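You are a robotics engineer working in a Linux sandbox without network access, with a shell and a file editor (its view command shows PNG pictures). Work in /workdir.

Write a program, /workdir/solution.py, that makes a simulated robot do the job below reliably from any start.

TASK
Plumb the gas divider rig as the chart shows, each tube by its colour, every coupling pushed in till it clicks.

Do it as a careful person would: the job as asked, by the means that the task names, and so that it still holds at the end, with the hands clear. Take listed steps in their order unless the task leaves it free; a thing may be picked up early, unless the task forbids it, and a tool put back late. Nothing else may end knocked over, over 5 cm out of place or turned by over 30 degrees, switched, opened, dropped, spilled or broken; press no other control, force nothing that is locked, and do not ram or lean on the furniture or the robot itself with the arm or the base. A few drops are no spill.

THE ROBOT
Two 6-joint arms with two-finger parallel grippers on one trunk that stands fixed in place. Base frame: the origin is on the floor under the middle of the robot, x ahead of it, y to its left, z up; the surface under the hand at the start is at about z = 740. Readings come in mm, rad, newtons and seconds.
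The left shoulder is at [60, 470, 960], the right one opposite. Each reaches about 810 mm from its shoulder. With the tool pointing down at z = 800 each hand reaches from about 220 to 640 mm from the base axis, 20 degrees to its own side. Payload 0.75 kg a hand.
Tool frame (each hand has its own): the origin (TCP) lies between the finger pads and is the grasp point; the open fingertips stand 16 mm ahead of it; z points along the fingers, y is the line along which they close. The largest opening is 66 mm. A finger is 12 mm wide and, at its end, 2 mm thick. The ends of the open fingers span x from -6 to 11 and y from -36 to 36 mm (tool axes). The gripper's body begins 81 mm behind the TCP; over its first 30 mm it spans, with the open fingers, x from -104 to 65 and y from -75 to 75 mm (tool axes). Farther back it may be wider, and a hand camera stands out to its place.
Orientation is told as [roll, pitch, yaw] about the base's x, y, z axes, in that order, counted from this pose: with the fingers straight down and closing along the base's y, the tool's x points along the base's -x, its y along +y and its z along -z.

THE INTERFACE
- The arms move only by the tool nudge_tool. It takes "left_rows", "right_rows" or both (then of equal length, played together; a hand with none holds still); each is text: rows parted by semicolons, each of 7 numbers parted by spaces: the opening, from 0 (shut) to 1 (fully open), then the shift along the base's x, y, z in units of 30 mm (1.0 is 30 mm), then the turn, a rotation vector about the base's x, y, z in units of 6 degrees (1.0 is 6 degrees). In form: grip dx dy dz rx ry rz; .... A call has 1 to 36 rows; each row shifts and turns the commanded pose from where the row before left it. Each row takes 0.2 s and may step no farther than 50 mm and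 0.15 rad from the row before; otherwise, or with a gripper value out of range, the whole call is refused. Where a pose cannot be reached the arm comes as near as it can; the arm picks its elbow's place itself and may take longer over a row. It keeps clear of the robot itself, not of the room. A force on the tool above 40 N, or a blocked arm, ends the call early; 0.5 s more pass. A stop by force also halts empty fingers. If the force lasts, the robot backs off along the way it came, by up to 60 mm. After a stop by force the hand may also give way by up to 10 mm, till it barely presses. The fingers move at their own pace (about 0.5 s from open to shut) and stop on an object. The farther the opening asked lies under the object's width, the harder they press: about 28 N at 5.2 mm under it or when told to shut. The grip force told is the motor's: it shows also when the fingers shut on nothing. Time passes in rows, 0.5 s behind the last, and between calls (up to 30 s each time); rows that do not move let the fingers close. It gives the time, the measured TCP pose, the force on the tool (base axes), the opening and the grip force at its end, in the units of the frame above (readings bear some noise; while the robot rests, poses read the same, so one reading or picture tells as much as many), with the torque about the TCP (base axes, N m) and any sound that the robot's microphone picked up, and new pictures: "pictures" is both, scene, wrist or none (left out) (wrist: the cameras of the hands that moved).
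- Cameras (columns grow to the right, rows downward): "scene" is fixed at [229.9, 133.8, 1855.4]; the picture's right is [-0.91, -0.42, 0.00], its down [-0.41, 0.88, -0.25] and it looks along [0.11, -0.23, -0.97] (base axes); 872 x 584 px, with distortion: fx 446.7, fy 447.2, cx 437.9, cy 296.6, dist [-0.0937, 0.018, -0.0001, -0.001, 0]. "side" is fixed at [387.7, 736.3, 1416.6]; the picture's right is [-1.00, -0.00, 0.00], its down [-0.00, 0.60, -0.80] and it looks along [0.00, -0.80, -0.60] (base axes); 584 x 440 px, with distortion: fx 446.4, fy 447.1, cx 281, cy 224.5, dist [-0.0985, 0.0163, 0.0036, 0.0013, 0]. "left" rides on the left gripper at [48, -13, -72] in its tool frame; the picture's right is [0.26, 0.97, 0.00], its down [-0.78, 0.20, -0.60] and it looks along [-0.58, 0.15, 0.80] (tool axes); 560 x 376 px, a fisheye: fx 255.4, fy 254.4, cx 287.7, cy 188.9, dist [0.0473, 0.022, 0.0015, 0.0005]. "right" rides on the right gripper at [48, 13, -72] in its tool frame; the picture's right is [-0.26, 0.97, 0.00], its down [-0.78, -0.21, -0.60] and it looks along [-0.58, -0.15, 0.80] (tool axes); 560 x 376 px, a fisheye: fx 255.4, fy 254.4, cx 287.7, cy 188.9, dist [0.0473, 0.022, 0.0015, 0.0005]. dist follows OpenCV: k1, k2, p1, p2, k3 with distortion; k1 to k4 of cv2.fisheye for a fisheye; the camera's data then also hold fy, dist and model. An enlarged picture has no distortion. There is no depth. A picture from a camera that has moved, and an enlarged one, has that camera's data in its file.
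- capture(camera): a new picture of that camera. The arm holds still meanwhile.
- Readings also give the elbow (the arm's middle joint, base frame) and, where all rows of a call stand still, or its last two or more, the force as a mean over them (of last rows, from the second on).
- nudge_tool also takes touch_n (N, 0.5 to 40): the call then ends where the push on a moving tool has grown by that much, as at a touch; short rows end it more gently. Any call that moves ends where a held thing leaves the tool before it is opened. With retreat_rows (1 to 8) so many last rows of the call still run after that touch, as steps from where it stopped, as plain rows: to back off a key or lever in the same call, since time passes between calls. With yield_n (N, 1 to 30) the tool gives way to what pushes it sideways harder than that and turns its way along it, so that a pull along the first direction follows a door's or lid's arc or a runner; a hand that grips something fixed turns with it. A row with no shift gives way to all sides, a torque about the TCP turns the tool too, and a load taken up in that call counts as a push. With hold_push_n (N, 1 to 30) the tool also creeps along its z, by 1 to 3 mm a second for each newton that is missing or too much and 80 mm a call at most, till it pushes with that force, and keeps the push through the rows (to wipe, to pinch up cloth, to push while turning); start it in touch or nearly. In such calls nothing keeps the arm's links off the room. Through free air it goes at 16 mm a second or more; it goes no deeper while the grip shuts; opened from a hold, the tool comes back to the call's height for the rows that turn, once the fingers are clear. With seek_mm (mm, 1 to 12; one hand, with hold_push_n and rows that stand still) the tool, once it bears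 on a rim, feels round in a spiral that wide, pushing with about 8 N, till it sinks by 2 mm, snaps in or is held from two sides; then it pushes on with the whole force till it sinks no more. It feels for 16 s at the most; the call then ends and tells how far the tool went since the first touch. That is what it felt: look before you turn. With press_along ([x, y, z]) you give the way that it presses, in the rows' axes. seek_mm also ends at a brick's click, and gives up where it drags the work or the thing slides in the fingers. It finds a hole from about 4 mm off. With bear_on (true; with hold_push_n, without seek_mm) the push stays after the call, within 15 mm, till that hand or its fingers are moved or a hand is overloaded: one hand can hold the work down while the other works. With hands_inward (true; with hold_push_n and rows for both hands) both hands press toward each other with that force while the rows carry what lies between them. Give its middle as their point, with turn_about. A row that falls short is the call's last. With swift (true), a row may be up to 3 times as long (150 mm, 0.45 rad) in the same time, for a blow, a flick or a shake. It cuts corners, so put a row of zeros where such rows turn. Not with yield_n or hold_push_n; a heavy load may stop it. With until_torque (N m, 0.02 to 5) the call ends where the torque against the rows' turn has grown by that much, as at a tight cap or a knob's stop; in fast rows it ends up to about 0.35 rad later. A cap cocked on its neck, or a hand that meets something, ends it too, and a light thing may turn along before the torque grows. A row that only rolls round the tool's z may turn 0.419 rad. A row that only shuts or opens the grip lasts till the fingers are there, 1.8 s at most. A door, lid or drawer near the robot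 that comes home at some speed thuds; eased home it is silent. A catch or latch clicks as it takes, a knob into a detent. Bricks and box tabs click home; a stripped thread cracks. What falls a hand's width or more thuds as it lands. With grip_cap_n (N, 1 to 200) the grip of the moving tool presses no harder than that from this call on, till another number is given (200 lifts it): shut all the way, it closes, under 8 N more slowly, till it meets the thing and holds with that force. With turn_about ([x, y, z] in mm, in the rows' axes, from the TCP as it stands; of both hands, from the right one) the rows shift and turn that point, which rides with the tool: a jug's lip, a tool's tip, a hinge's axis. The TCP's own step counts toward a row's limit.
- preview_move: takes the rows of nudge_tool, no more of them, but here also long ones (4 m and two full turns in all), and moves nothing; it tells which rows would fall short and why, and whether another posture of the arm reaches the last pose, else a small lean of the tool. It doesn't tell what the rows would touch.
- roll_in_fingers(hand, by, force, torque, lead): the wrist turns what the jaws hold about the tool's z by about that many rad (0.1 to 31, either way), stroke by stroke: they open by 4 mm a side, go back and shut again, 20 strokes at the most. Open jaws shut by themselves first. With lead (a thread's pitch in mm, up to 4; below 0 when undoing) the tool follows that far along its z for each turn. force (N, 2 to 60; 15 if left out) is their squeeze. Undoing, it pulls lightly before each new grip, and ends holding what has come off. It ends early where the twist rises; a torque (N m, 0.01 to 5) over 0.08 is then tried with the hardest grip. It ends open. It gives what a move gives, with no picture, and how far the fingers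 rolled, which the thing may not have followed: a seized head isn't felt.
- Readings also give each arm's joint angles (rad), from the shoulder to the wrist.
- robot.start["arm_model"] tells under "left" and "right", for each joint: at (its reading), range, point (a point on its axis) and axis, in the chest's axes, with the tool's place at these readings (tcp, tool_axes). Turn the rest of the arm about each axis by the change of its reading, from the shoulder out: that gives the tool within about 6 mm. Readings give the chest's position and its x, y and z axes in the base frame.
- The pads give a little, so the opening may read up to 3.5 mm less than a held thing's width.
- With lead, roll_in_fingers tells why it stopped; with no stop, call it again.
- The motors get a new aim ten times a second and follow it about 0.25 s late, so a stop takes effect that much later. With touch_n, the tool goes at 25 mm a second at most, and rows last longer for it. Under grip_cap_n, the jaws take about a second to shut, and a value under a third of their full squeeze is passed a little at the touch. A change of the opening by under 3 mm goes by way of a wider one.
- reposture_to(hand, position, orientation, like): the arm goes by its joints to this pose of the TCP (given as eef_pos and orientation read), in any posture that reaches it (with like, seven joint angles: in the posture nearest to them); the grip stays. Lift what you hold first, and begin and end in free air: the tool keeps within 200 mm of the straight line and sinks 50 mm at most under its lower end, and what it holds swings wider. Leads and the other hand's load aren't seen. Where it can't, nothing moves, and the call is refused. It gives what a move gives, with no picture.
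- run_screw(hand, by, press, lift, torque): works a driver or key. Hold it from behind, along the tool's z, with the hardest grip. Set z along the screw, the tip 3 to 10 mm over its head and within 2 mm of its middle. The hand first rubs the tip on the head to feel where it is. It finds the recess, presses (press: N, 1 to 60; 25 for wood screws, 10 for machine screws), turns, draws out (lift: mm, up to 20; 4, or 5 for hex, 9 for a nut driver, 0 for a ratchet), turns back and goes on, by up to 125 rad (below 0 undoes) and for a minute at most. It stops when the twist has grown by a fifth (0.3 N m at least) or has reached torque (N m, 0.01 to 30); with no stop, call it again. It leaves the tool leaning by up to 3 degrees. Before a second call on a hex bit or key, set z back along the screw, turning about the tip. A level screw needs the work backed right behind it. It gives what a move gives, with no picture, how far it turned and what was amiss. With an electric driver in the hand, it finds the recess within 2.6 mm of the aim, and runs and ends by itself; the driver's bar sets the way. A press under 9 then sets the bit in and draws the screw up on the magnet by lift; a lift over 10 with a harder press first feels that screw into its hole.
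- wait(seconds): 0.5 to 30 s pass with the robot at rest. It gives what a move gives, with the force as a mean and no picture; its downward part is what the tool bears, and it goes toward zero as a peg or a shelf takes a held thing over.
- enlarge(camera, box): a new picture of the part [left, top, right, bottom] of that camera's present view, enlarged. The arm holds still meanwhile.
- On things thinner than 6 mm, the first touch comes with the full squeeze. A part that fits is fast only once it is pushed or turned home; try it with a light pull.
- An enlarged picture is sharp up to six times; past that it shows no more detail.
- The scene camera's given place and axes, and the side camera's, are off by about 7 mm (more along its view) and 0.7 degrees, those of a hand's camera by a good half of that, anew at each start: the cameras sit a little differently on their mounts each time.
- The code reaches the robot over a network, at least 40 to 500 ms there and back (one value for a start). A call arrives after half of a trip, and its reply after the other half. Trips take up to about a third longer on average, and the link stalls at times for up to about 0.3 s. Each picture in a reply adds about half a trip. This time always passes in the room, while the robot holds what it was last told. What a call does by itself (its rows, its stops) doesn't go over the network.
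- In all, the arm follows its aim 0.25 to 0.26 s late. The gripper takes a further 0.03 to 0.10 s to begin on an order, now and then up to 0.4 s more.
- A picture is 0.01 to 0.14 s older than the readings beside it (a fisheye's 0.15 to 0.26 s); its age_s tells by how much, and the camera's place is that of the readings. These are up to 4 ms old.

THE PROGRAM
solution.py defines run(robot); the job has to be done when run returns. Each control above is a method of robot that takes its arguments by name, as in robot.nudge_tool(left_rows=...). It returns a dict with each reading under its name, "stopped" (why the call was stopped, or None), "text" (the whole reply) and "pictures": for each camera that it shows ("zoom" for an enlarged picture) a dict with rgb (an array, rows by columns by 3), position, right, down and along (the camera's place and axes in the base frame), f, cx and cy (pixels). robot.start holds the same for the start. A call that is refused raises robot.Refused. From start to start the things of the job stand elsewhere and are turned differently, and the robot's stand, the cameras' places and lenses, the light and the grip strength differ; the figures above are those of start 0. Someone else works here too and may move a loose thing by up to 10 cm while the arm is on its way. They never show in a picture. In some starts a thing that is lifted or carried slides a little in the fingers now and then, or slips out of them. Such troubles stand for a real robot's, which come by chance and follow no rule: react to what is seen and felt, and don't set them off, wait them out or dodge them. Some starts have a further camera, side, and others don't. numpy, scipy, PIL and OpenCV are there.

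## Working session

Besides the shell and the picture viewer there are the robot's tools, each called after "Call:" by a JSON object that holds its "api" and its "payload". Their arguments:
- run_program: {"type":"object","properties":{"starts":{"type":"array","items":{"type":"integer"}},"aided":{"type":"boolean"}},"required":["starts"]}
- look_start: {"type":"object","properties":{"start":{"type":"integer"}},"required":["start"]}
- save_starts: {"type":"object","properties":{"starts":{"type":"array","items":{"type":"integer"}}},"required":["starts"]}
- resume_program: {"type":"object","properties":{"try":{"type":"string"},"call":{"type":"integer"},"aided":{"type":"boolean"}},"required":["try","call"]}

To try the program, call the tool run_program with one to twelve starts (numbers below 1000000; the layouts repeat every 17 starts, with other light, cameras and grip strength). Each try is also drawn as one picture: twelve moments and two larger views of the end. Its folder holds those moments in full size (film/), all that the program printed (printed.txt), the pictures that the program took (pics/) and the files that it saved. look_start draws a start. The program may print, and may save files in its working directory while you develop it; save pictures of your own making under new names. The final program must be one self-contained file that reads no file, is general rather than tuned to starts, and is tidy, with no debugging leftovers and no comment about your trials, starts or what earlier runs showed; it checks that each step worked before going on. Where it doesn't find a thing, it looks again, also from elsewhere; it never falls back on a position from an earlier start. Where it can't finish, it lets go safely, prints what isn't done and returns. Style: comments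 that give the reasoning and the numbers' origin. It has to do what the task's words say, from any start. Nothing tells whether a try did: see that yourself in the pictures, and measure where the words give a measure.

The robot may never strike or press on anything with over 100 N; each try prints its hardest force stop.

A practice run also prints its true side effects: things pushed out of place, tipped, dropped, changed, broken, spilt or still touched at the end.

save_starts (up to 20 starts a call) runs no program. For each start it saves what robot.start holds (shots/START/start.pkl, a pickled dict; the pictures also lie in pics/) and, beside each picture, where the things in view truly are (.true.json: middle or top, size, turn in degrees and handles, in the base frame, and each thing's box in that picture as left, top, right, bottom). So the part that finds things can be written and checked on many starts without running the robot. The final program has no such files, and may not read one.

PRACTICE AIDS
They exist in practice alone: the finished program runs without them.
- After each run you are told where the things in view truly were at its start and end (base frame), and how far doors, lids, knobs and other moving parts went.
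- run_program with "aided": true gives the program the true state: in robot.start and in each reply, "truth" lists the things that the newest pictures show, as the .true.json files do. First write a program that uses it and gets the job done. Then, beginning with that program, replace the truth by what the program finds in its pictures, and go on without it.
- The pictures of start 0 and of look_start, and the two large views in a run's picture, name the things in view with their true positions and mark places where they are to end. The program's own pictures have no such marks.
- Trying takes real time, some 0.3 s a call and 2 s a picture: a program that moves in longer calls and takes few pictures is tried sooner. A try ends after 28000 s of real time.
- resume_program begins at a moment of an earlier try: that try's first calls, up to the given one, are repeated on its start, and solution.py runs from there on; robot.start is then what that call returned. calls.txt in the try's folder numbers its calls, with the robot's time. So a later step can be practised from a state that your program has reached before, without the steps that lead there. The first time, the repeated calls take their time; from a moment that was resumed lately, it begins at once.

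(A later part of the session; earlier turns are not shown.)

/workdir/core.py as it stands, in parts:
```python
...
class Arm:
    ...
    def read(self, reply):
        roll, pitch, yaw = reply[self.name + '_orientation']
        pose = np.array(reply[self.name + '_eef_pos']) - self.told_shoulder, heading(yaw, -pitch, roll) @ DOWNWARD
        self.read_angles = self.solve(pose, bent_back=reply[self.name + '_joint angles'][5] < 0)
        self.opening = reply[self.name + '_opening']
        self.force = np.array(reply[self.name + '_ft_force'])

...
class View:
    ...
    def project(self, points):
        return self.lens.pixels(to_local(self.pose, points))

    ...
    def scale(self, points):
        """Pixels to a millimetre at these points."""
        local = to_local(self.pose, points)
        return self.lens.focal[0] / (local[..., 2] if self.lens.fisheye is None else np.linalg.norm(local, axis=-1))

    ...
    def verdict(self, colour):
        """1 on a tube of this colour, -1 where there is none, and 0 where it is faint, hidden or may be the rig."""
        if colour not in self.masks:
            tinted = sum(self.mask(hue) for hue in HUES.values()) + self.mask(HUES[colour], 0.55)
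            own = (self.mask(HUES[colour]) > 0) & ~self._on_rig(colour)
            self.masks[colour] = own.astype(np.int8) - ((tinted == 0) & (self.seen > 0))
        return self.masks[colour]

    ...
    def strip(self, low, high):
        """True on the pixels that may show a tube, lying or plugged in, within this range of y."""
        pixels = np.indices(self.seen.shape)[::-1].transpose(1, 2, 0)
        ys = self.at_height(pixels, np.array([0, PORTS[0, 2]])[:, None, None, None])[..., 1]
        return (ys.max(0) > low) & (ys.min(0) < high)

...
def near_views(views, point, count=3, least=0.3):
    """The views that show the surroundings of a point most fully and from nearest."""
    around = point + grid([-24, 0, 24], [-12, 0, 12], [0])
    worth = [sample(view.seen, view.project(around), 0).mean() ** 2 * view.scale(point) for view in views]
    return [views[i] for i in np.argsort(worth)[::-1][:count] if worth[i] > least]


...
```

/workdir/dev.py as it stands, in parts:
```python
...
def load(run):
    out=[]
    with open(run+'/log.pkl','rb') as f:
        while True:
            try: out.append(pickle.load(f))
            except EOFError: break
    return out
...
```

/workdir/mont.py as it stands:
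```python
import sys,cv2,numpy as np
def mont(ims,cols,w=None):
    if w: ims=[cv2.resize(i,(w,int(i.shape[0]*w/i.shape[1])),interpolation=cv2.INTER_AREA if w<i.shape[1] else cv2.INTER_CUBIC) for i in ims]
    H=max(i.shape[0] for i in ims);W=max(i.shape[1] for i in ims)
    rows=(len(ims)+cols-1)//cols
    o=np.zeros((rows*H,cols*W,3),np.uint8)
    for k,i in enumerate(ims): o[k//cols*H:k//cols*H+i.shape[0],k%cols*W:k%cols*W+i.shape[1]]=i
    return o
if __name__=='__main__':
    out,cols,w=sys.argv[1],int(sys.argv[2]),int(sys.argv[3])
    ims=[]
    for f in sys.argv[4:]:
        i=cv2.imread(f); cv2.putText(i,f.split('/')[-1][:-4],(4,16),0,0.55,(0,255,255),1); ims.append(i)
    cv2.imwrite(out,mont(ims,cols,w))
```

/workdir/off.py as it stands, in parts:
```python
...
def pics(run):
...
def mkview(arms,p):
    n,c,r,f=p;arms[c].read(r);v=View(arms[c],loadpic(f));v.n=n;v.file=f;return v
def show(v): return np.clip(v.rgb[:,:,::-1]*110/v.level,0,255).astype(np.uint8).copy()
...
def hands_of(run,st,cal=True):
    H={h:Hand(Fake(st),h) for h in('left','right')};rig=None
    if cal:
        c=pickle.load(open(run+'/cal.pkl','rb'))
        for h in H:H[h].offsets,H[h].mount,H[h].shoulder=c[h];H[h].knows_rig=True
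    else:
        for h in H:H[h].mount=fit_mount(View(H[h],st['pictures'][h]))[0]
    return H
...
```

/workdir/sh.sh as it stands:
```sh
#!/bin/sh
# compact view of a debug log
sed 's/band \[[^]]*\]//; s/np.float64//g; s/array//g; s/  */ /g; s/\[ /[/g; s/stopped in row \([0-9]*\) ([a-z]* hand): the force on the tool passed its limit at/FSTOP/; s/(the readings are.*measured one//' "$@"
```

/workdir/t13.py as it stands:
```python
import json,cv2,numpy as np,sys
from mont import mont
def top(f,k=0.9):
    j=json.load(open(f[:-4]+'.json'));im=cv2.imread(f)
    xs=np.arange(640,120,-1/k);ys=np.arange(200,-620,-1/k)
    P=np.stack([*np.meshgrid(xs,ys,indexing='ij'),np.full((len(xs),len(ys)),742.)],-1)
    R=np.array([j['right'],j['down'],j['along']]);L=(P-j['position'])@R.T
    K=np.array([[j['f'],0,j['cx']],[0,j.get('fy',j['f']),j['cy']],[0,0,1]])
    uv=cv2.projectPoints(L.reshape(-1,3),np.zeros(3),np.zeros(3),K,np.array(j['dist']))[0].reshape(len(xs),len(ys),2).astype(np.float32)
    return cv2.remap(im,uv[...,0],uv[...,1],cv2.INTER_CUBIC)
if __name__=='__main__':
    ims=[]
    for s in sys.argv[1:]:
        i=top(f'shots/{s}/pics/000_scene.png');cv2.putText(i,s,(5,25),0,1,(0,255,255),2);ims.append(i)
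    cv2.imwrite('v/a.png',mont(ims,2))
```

```bash
cd /workdir; ./sh.sh runs/015_start28/dbg.txt | sed -n '/^STEP 196/,/^Setback/p' | grep 'spot\|seat\|STEP' | cut -c1-120; ./sh.sh runs/015_start29/dbg.txt | sed -n '/^STEP 278/,/^STEP 333/p' | grep 'spot\|STEP\|Setb\|option' | cut -c1-120;  ./sh.sh runs/015_start29/dbg.txt | sed -n '/^STEP 53/,/home/p' | tail -24 | cut -c1-170; python3 - <<'E'
from dev import load
lg=load('runs/015_start35')
for n,name,kw,r in lg[123:128]: print(n,str(kw)[:60],r.get('left_opening'),r.get('left_grasp_force'),r.get('time'))
E
python3 mont.py v/a.png 4 380 runs/015_start28/knot*.png runs/015_start{29,30,26}/knot026.png runs/015_start35/knot073.png
```

```text
STEP 196 yellow [-67. -213. 7.] 5 -> 2 left [40. 0.] 0 0.06 -2 [15. 15.] -1.0
 seat red 0 [-1.8 0. ] 559 1
 seat yellow 2 [-2.1 2. ] 476 1
 seat green 6 [-2.1 -0.4] 399 1
 seat green 7 [-0.9 0.5] 354 2
 spot yellow [-54.8 -152.7 35. ] [-46.9 -154.1 7. ] [-11. 0.] 561 1
 spot red [-151.4 -214.3 7. ] [-147.9 -217.1 7. ] [-16. 0.] 276 2
 spot blue [-145. -367.7 7. ] [-146. -367.7 7. ] [-11. 0.] 590 3
 spot purple [-148.3 -400.3 7. ] [-150.8 -401.1 7. ] [18. 0.] 534 3
 spot purple [-79.8 -597.6 7. ] [-83. -596.9 7. ] [-9. 0.] 524 3
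 seat red 0 [-0.9 0. ] 557 1
 seat yellow 2 [-2.1 1.3] 453 1
 seat green 6 [-2.1 -0.4] 393 1
 seat green 7 [-1.2 0.4] 344 2
 spot yellow [-44.1 -153.7 7. ] [-47.6 -153.7 7. ] [-11. 0.] 668 3
 spot yellow [-246.8 -169.6 7. ] [-245.3 -167.4 7. ] [58. 0.] 145 1
 spot red [-152.6 -210.8 13. ] [-147.2 -218.7 7. ] [-17. 0.] 167 3
 spot blue [-145.4 -368.1 7. ] [-146.1 -368.1 7. ] [-11. 0.] 610 3
 spot purple [-151.8 -401.3 7. ] [-150.3 -400.6 7. ] [18. 0.] 554 3
 spot purple [-81.2 -597.2 9. ] [-83.2 -596.4 7. ] [-9. 0.] 519 3
STEP 278 blue [-74. -341. 7.] 2 -> 5 right [40. 0.] 0 0.06 -2 [15. 15.] -1.0
 spot red [-40. -121.5 11. ] [-39.1 -120.4 7. ] [-49. 0.] 514 3
 option 0.70 red [-39. -120. 7.] 4 None 0.0 []
 option 0.70 red [-39. -120. 7.] 4 None 0.0 []
Setback: no loose coupling is in sight and in reach
 spot red [-38.8 -120.2 7. ] [-38.8 -120.2 7. ] [-47. 0.] 505 3
 option 0.70 red [-39. -120. 7.] 4 None 0.0 []
 option 0.70 red [-39. -120. 7.] 4 None 0.0 []
Setback: no loose coupling is in sight and in reach
 spot red [-39.8 -118.5 7. ] [-39.1 -119.5 7. ] [-47. 0.] 502 3
 option 0.70 red [-39. -119. 7.] 4 None 0.0 []
 option 0.70 red [-39. -119. 7.] 4 None 0.0 []
Setback: no loose coupling is in sight and in reach
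 spot red [-38.9 -120.8 7. ] [-38.9 -120.8 7. ] [-47. 0.] 515 3
 option 1.46 red [-39. -121. 7.] 4 ('left', 1.96) 0.0 []
STEP 333 red [-39. -121. 7.] -47 -> 4 left [25. 0.] 20 1.96 -2 [15. 15.] -1.0
 59 left [-78. -79.4 79.3] err [-2.6 -5.4 1.8] [0.4 -0.1 -0.4] q [-36 33 101 25 33 -52] dq [-17 -1 -5 10 12 -15] F [12.4 -8.5 -6.1] 12.8 133.2
 60 left [-54.7 -71.5 51.8] err [-0.3 2.5 0.2] [0.1 -0.2 0.5] q [-33 39 98 26 29 -51] dq [2 -4 7 15 -3 -19] F [-10.8 5.8 4.8] 12.8 134.9
 held [(([0.6, 0.1, 9.8]), ([18.3, -0.2]), 0.85), (([0.6, 0.1, 9.7]), ([18.4, -0.3]), 0.83)] [2.5 0. 6.9] 5 442
 port [-0.2 1.2 0.9] 94
 62 left [-44.1 -73. 50.3] err [-0.5 -0.1 -0.1] [0.1 0. 0.2] q [-32 41 94 21 32 -45] dq [-2 0 0 4 2 -9] F [-13.9 8.3 3. ] 12.8 137.2
 held [(([0.6, 0.1, 9.8]), ([18.2, -0.2]), 0.88), (([0.6, 0.1, 9.8]), ([18.1, -0.2]), 0.88)] [3.6 0.1 6.8] 10 429
 port [0. 1.1 0.9] 100
 64 left [-36.4 -73.3 50.7] err [0.1 -0.3 0.3] [0.1 -0. -0.4] q [-31 42 93 20 33 -43] dq [0 0 0 -1 -1 8] F [-13.2 8.4 2.7] 12.8 138.9
 tip [-5.9 -0.5 0.3]
 65 left [-30. -73.7 48.2] err [-6.5 -0.8 -2.3] [-0. 1.1 0.1] q [-31 43 90 18 34 -41] dq [-5 -3 10 -18 8 8] F [-24.9 9.9 7.5] 12.6 140.7
 enter [0.3 -0.7 -2.9]
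 66 press 10.0 [3.7 -0.6 -2. ] [-0.1 0.1 0.2] F [0.7 -3.4 2.4] [([495.0, 258.0, 777.0], -89.0, 97)]
 67 press 16.0 [1.8 -0.4 -2.1] [-0.1 0.1 -0.2] F [-27.4 9.9 3.3] [([496.0, 258.0, 777.0], -90.0, 97)]
 68 press 21.0 [0.5 -0.6 -2.1] [-0.1 0.1 -0.1] F [-34.6 9.5 5. ] [([497.0, 258.0, 778.0], -90.0, 97)]
 69 press 26.0 [0.8 -0.7 -2.2] [-0.1 0. -0.1] F [-24.6 1.9 7.6] [([498.0, 258.0, 778.0], -90.0, 97)]
 70 press 31.0 [0.8 -0.5 -1.9] [0. 0.1 -0. ] F [3.2 -1.8 3.6] FSTOP 40 N  [([498.0, 258.0, 778.0], -90.0, 97)]
At supply AIR, the left arm FSTOP 40 N 
 held [(([0.7, 0.2, 9.2]), ([13.4, -1.1]), 0.82), (([0.7, 0.2, 9.3]), ([13.2, -1. ]), 0.82)] [1.5 0.1 8. ] 3 522
 port [-0.3 1. 1.2] 44
 73 press 10.0 [0.8 -0.1 0.3] [-0.1 0.1 0.1] F [-28.8 11.8 9.4] [([499.0, 258.0, 779.0], -90.0, 92)]
 74 press 16.0 [2.7 0.1 0.4] [-0.1 -0.1 -0. ] F [-27.3 7.7 7.2] [([501.0, 258.0, 779.0], -91.0, 92)]
 75 press 21.0 [1.4 0.1 0.6] [-0.1 0.1 -0. ] F [-1. 0.8 4.1] FSTOP 40 N  snap [([503.0, 258.0, 779.0], -91.0, 92)]
At supply AIR, the left arm FSTOP 40 N 
 home [12.3 0.1 0.6]
123 {'left_rows': '0.45455 0.00185 0.00307 -0.17376 0.00583 0.00 30.3 2.1 252.2
124 {'left_rows': '0.00000 0.00000 0.00000 0.00000 0.00000 0.000 23.0 0.0 253.0
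125 {'left_rows': '0.45909 0.00000 0.00000 0.00000 0.00000 0.000 29.9 0.0 253.8
126 {'left_rows': '0.45909 -0.08195 0.02642 0.18881 -0.02388 -0. 29.9 0.4 254.8
127 {'left_rows': '0.45303 0.00000 0.00000 0.00000 0.00000 0.000 29.8 0.2 255.6
```

View /workdir/v/a.png

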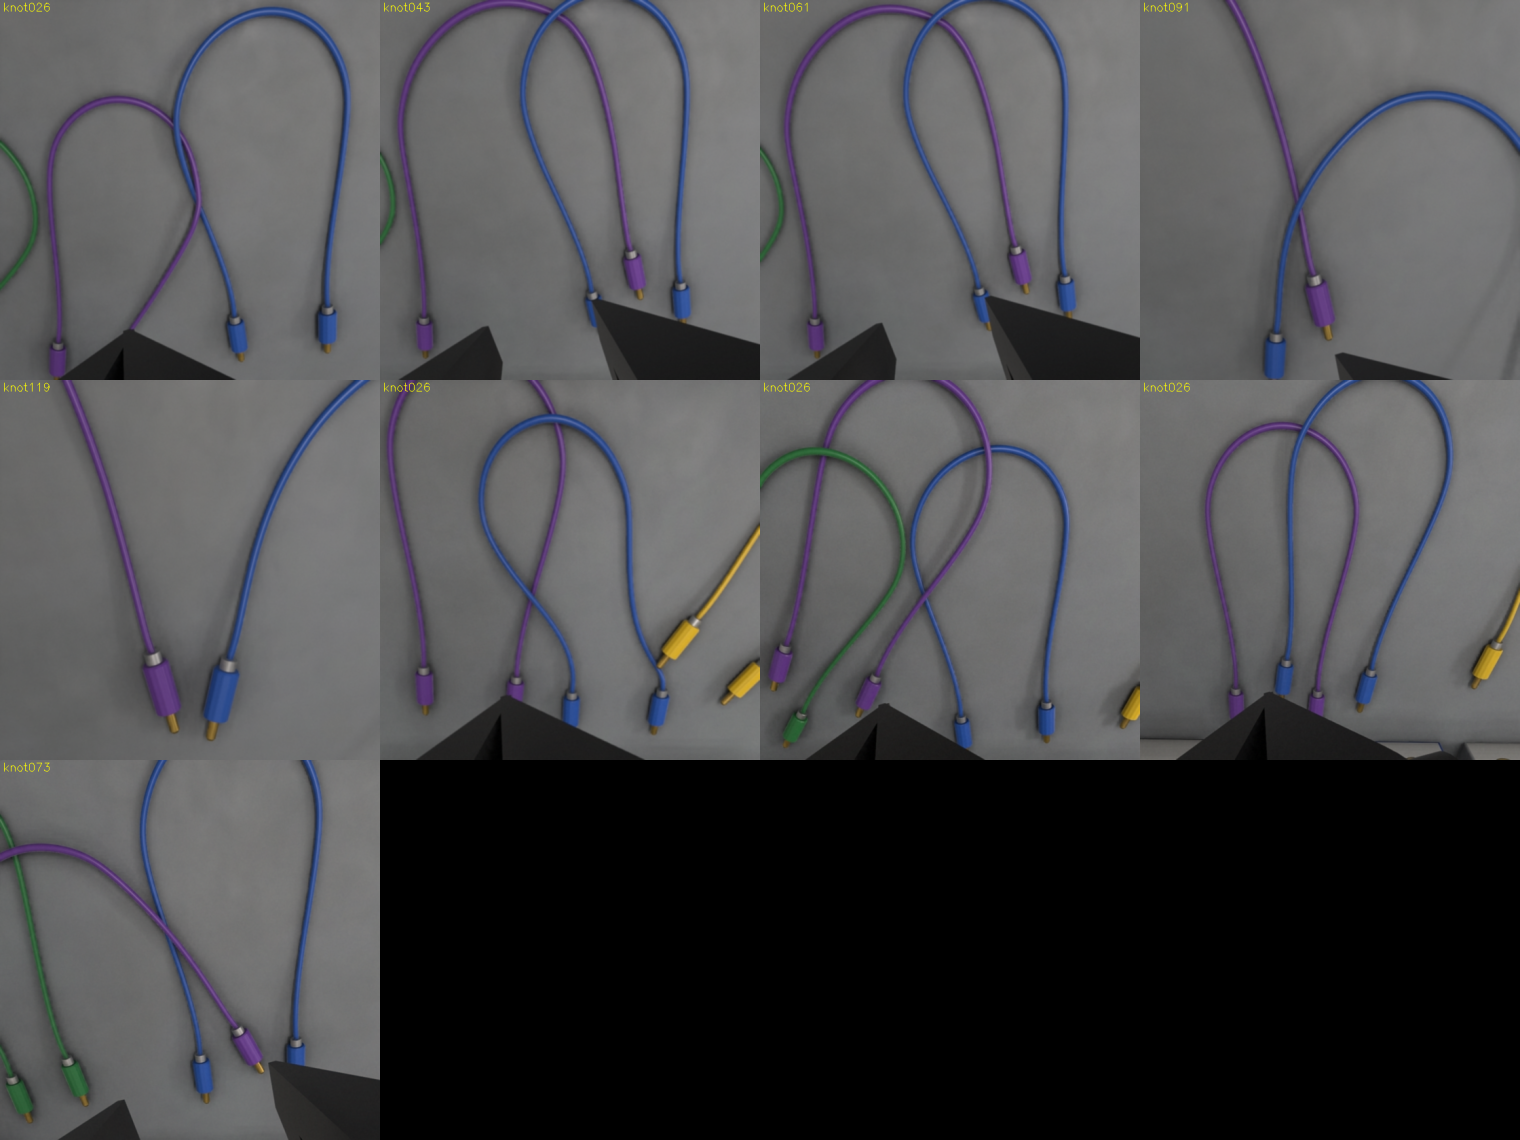

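View /workdir/runs/015_start28/film.png

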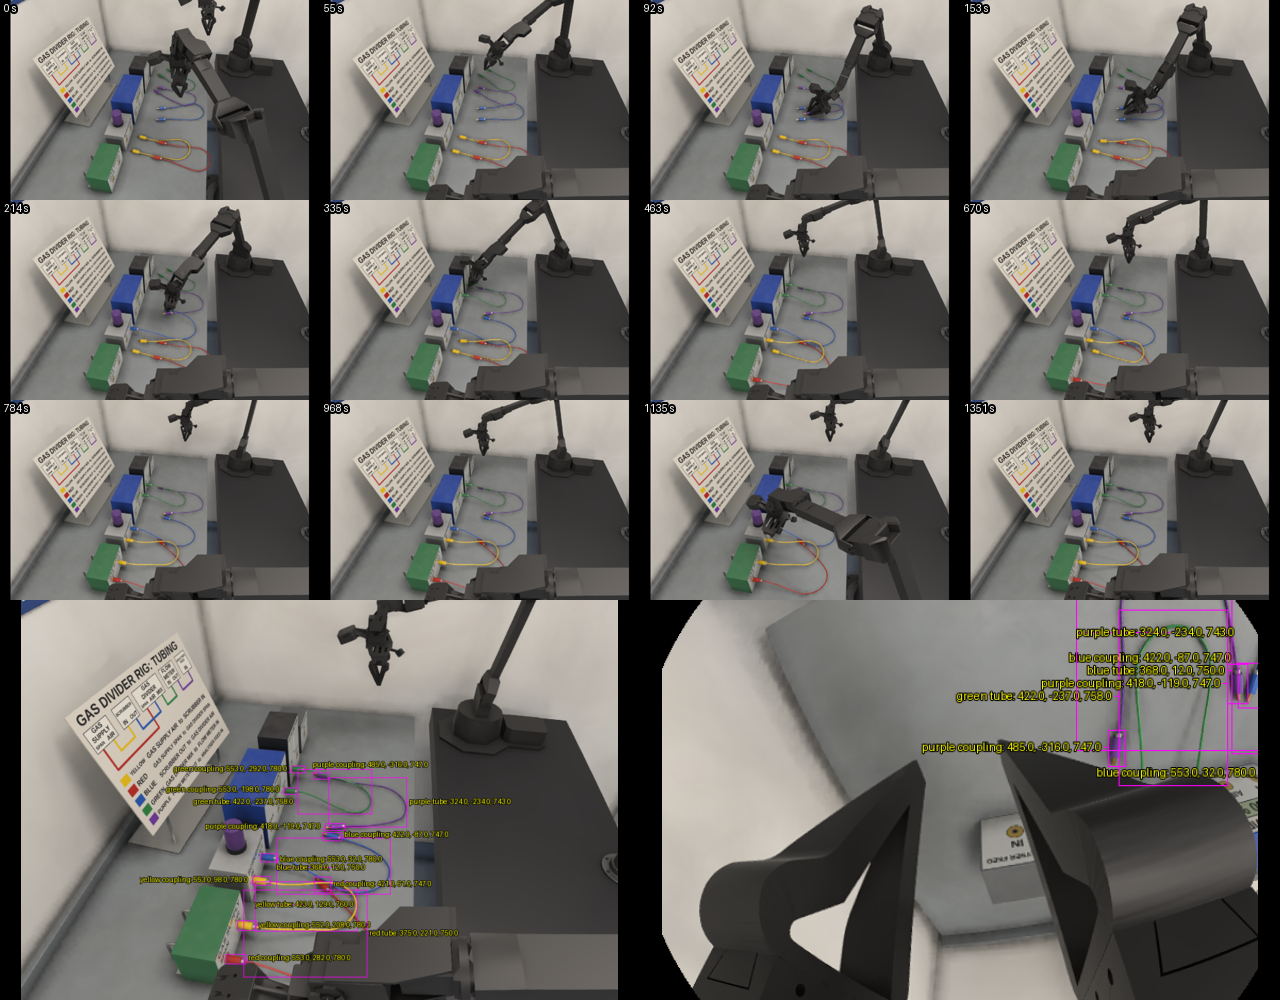

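```bash
cd /workdir; cat > t15.py <<'E'
from off import *
run='runs/015_start28'
st,lg,P=pics(run);H=hands_of(run,st);print(H['left'].reach)
ims=[]
def crop(v,p,colour,w=42):
    c=v.project(p);s=v.scale(p)*w
    M=np.array([[2*s/250,0,c[0]-s],[0,2*s/250,c[1]-s]])
    f=lambda im,i:cv2.warpAffine(im,M,(250,250),flags=i|cv2.WARP_INVERSE_MAP)
    vd=cv2.cvtColor((v.verdict(colour)*100+120).astype(np.uint8),cv2.COLOR_GRAY2BGR)
    return np.vstack([f(show(v),cv2.INTER_CUBIC),f(vd,cv2.INTER_NEAREST)])
for a,b in ((222,232),(352,364)):
    V=[mkview(H,p) for p in P if a<=p[0]<=b and 'zoom' not in p[3]]
    p=np.array([-147,-218,7.])
    ims+=[crop(v,p,'red') for v in near_views(V,p)]
for n,p in ((197,(-67,-213,7)),(45,(-60,-233,7))):
    v=[mkview(H,q) for q in P if n<=q[0]<=n+3 and 'zoom' in q[3]][0];ims.append(crop(v,np.array(p,float),'yellow'))
run='runs/015_start26';st,lg,P=pics(run);H=hands_of(run,st)
for n,p,c in ((268,(-99,-291,7),'yellow'),(297,(-130,-296,7),'red')):
    v=[mkview(H,q) for q in P if n<=q[0]<=n+3 and 'zoom' in q[3]][0];ims.append(crop(v,np.array(p,float),c))
cv2.imwrite('v/a.png',mont(ims,6))
import t13
E
python3 t15.py; python3 - <<'E'
import re,sys
s=open('/workdir/t13.py').read().replace("xs=np.arange(640,120,-1/k);ys=np.arange(200,-620,-1/k)","xs=O[0]+np.arange(200,-500,-1/k);ys=O[1]+np.arange(600,-1150,-1/k)").replace('k=0.9','k=0.45').split("if __name__")[0]
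exec(s)
ims=[]
for n,O in ((0,(560.5,331.7)),(11,(560.5,281.7)),(12,(510.5,331.7)),(15,(510.5,331.7))):
    i=top(f'/workdir/shots/{n}/pics/000_scene.png')
    for y in (0,-752,-1000):cv2.line(i,(int((600-y)*.45),0),(int((600-y)*.45),400),(0,255,255),1)
    cv2.line(i,(0,225),(900,225),(0,255,255),1);ims.append(i)
cv2.imwrite('/workdir/v/b.png',mont(ims,2))
E
```

```text
199.72546157162836
```

View /workdir/v/a.png

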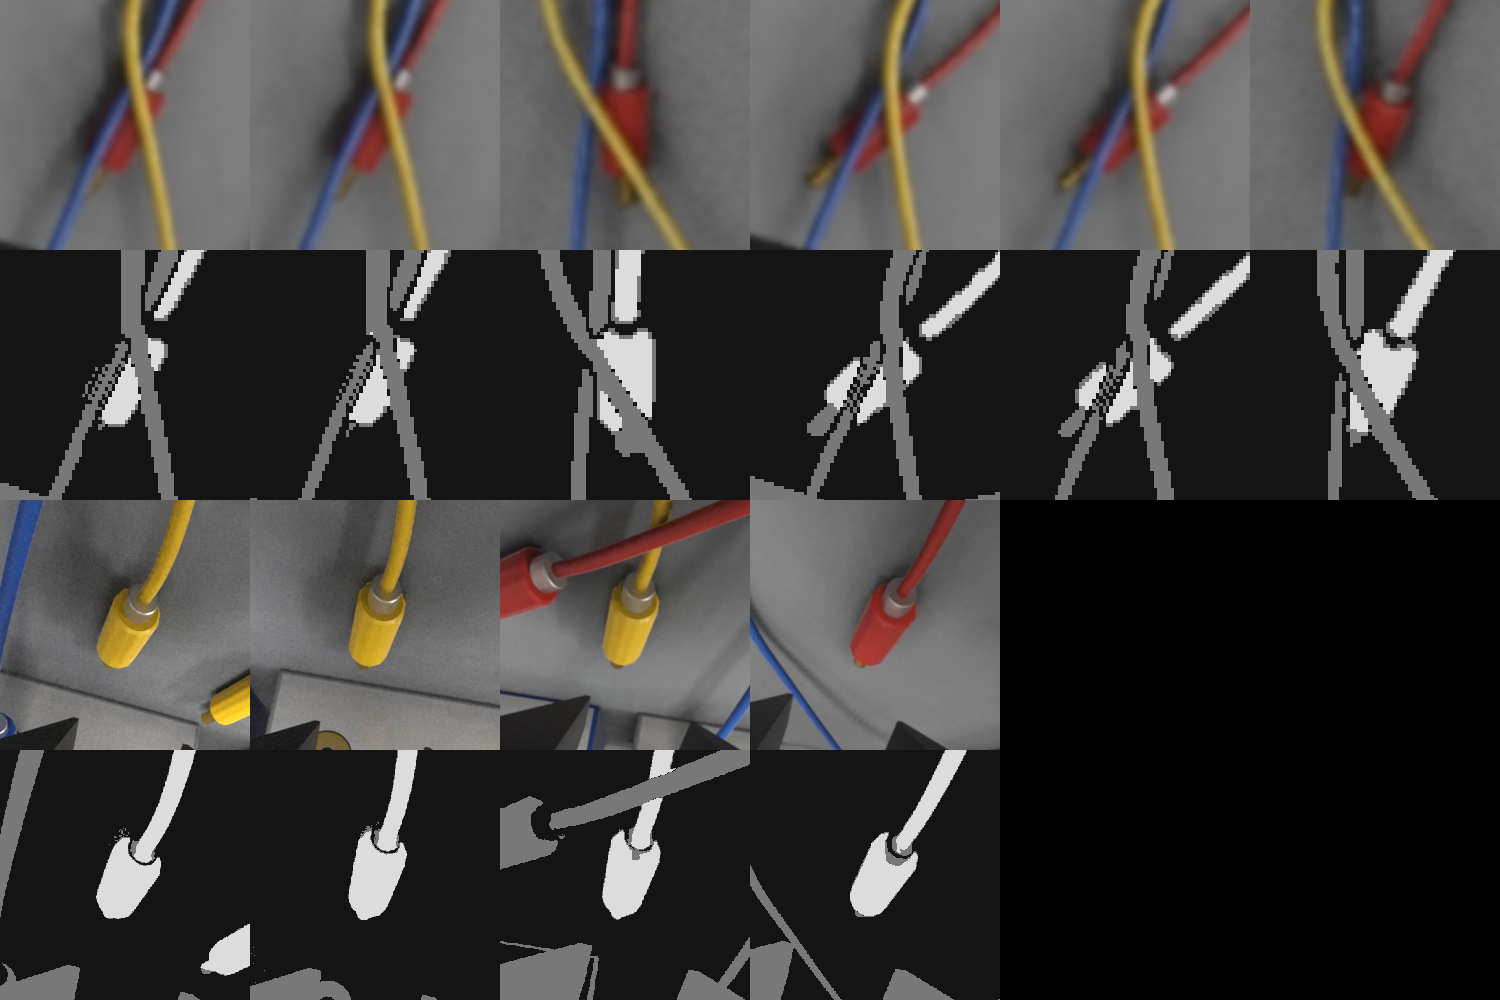

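View /workdir/v/b.png

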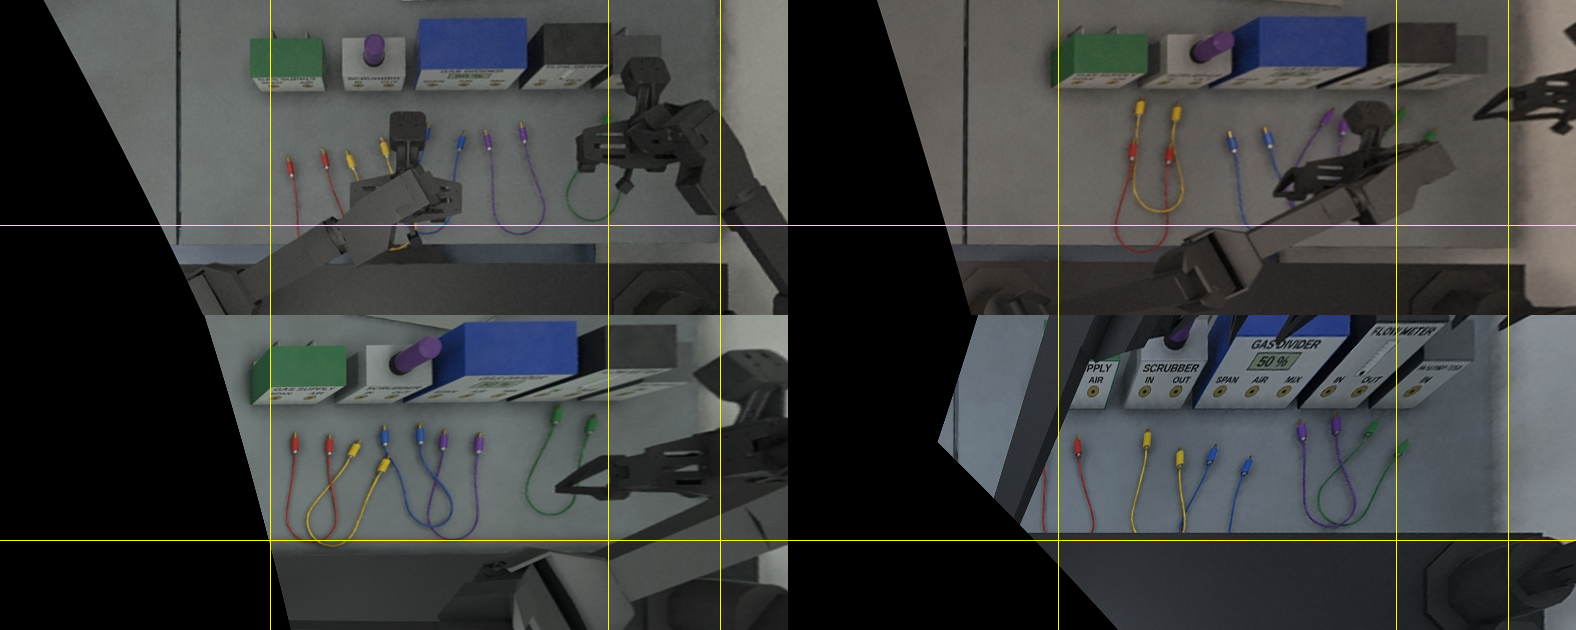

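```bash
cd /workdir; cat > an6.py <<'E'
import re,sys,numpy as np
num=lambda s:[float(x) for x in re.findall(r'-?\d+\.?\d*',s)]
rows=[]
for run in sys.argv[1:]:
    step=tip=held=port=None
    for l in open(run+'/dbg.txt'):
        l=l.strip()
        if l.startswith('STEP'):step=l.split()[1:3]+[re.search(r'-> (\d)',l)[1],'left' if 'left' in l else 'right']
        elif l.startswith('tip'):tip=num(l)
        elif l.startswith('held'):held=num(l.replace('float64',''))[:6]
        elif l.startswith('port'):port=num(l)
        elif ' dq ' in l: dq=re.search(r'dq \[[^]]*\]',l)[0]
        elif l.startswith('enter'):rows.append((run[-2:],step,tip,num(l),held,port,dq))
ok=np.array([r[2]+r[3] for r in rows if r[3][0]>3.5]);print(len(ok),ok.mean(0).round(2),ok.std(0).round(2),np.sort(ok[:,2])[:6],np.sort(ok[:,2])[-6:])
for r in rows:
    if r[3][0]<=3.5:print(r)
E
python3 an6.py runs/015_start* runs/013_start*; ./sh.sh runs/015_start28/dbg.txt | grep -B5 '^STEP \(44\|170\|196\)' | cut -c1-120
```

```text
74 [-5.84 -0.01 -0.19  5.72 -0.01 -0.24] [1.01 0.72 0.59 0.69 0.24 0.32] [-1.7 -1.3 -1.1 -1.1 -1.1 -1. ] [0.7 0.7 0.9 1.  1.  1.7]
('26', ['234', 'yellow', '1', 'left'], [-5.9, -0.1, -0.3], [1.1, -0.0, -1.3], [0.7, 0.3, 12.6, 28.1, -0.8, 0.98], [-0.2, 1.3, -0.2, 71.0], 'dq [ -7  -7  14   1   6 -14]')
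('26', ['314', 'red', '4', 'right'], [-4.0, 0.3, 0.8], [2.6, 1.0, -1.7], [-1.5, 0.1, 13.4, 25.7, -0.9, 0.79], [-0.5, -0.2, -0.7, 73.0], 'dq [ 5 -2  3 11 10  0]')
('29', ['53', 'yellow', '1', 'left'], [-5.9, -0.5, 0.3], [0.3, -0.7, -2.9], [0.6, 0.1, 9.8, 18.2, -0.2, 0.88], [0.0, 1.1, 0.9, 100.0], 'dq [ -5  -3  10 -18   8   8]')
('29', ['83', 'yellow', '2', 'left'], [-5.7, 0.9, -1.0], [1.3, -0.9, -2.0], [0.8, 0.3, 15.0, 38.7, -0.4, 0.94], [-0.2, 1.1, 0.1, 73.0], 'dq [ -9  -3   8 -15   4  -1]')
('35', ['254', 'red', '4', 'right'], [-5.7, 0.1, -0.3], [0.4, 1.7, -2.4], [-1.9, 0.5, 12.2, 27.5, -0.4, 0.8], [-0.5, 0.2, -0.3, 82.0], 'dq [ 9 -3  6 10 12  4]')
('11', ['231', 'blue', '3', 'right'], [-4.8, -1.1, -1.1], [3.4, 0.4, -0.1], [4.3, 0.2, 10.4, 43.4, -0.7, 0.92], [-0.2, -0.0, -1.0, 54.0], 'dq [ 6 -5  9 -4  6 13]')
 option 0.76 green [-62. -714. 7.] 6 ('right', 0.0) 0.0 []
 option 1.23 red [-139. -138. 7.] 0 ('left', 0.02) 1.21 []
 option 1.91 red [-148. -219. 7.] 4 None 0.71 []
 option 2.05 yellow [-60. -233. 7.] 2 ('left', 0.05) 0.0 ['red']
 44 right [-213.9 -755.7 237.4] err [-0.3 1.4 -1.8] [0.1 0.8 -0.2] q [2 1 107 -6 73 3] dq [3 10 -4 2 8 6] F [-1.1 0. 6.5
STEP 44 yellow [-60. -233. 7.] -9 -> 2 park [-70. -212. 7.] 0 left [45. 0.] 0 0.15 -2 [15. 15.] -1.0
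--
 option 1.74 purple [-83. -597. 7.] 9 ('right', 0.25) 0.1 []
 option 2.06 yellow [-66. -213. 7.] 2 ('left', 0.06) 0.0 ['red']
 option 4.20 red [-148. -218. 7.] 4 None 3.0 []
 option 4.54 purple [-151. -402. 7.] 8 ('right', 0.54) 0.0 []
 170 right [-213.4 -758.8 240.3] err [0.1 -1.7 1. ] [-0.5 -0.1 -0.3] q [2 0 107 -6 73 3] dq [1 -1 -2 -10 2 9] F [0. -0.6
STEP 170 red [-139. -139. 7.] -5 -> 0 left [25. 0.] 0 0.02 -2 [15. 8.8] 3.0
--
 option 1.75 purple [-83. -597. 7.] 9 ('right', 0.25) 0.11 []
 option 2.00 yellow [-46. -153. 7.] 1 ('left', 0.0) 0.0 ['red']
 option 4.55 purple [-151. -401. 7.] 8 ('right', 0.55) 0.0 []
 option 5.50 blue [-146. -368. 7.] 5 ('right', 0.0) 0.0 ['purple']
 196 right [-212.9 -753.6 250.6] err [0.6 3.5 11.4] [1.3 -0.7 0.1] q [2 -1 105 -4 74 2] dq [-4 -16 -23 24 28 -12] F [13.
STEP 196 yellow [-67. -213. 7.] 5 -> 2 left [40. 0.] 0 0.06 -2 [15. 15.] -1.0
```

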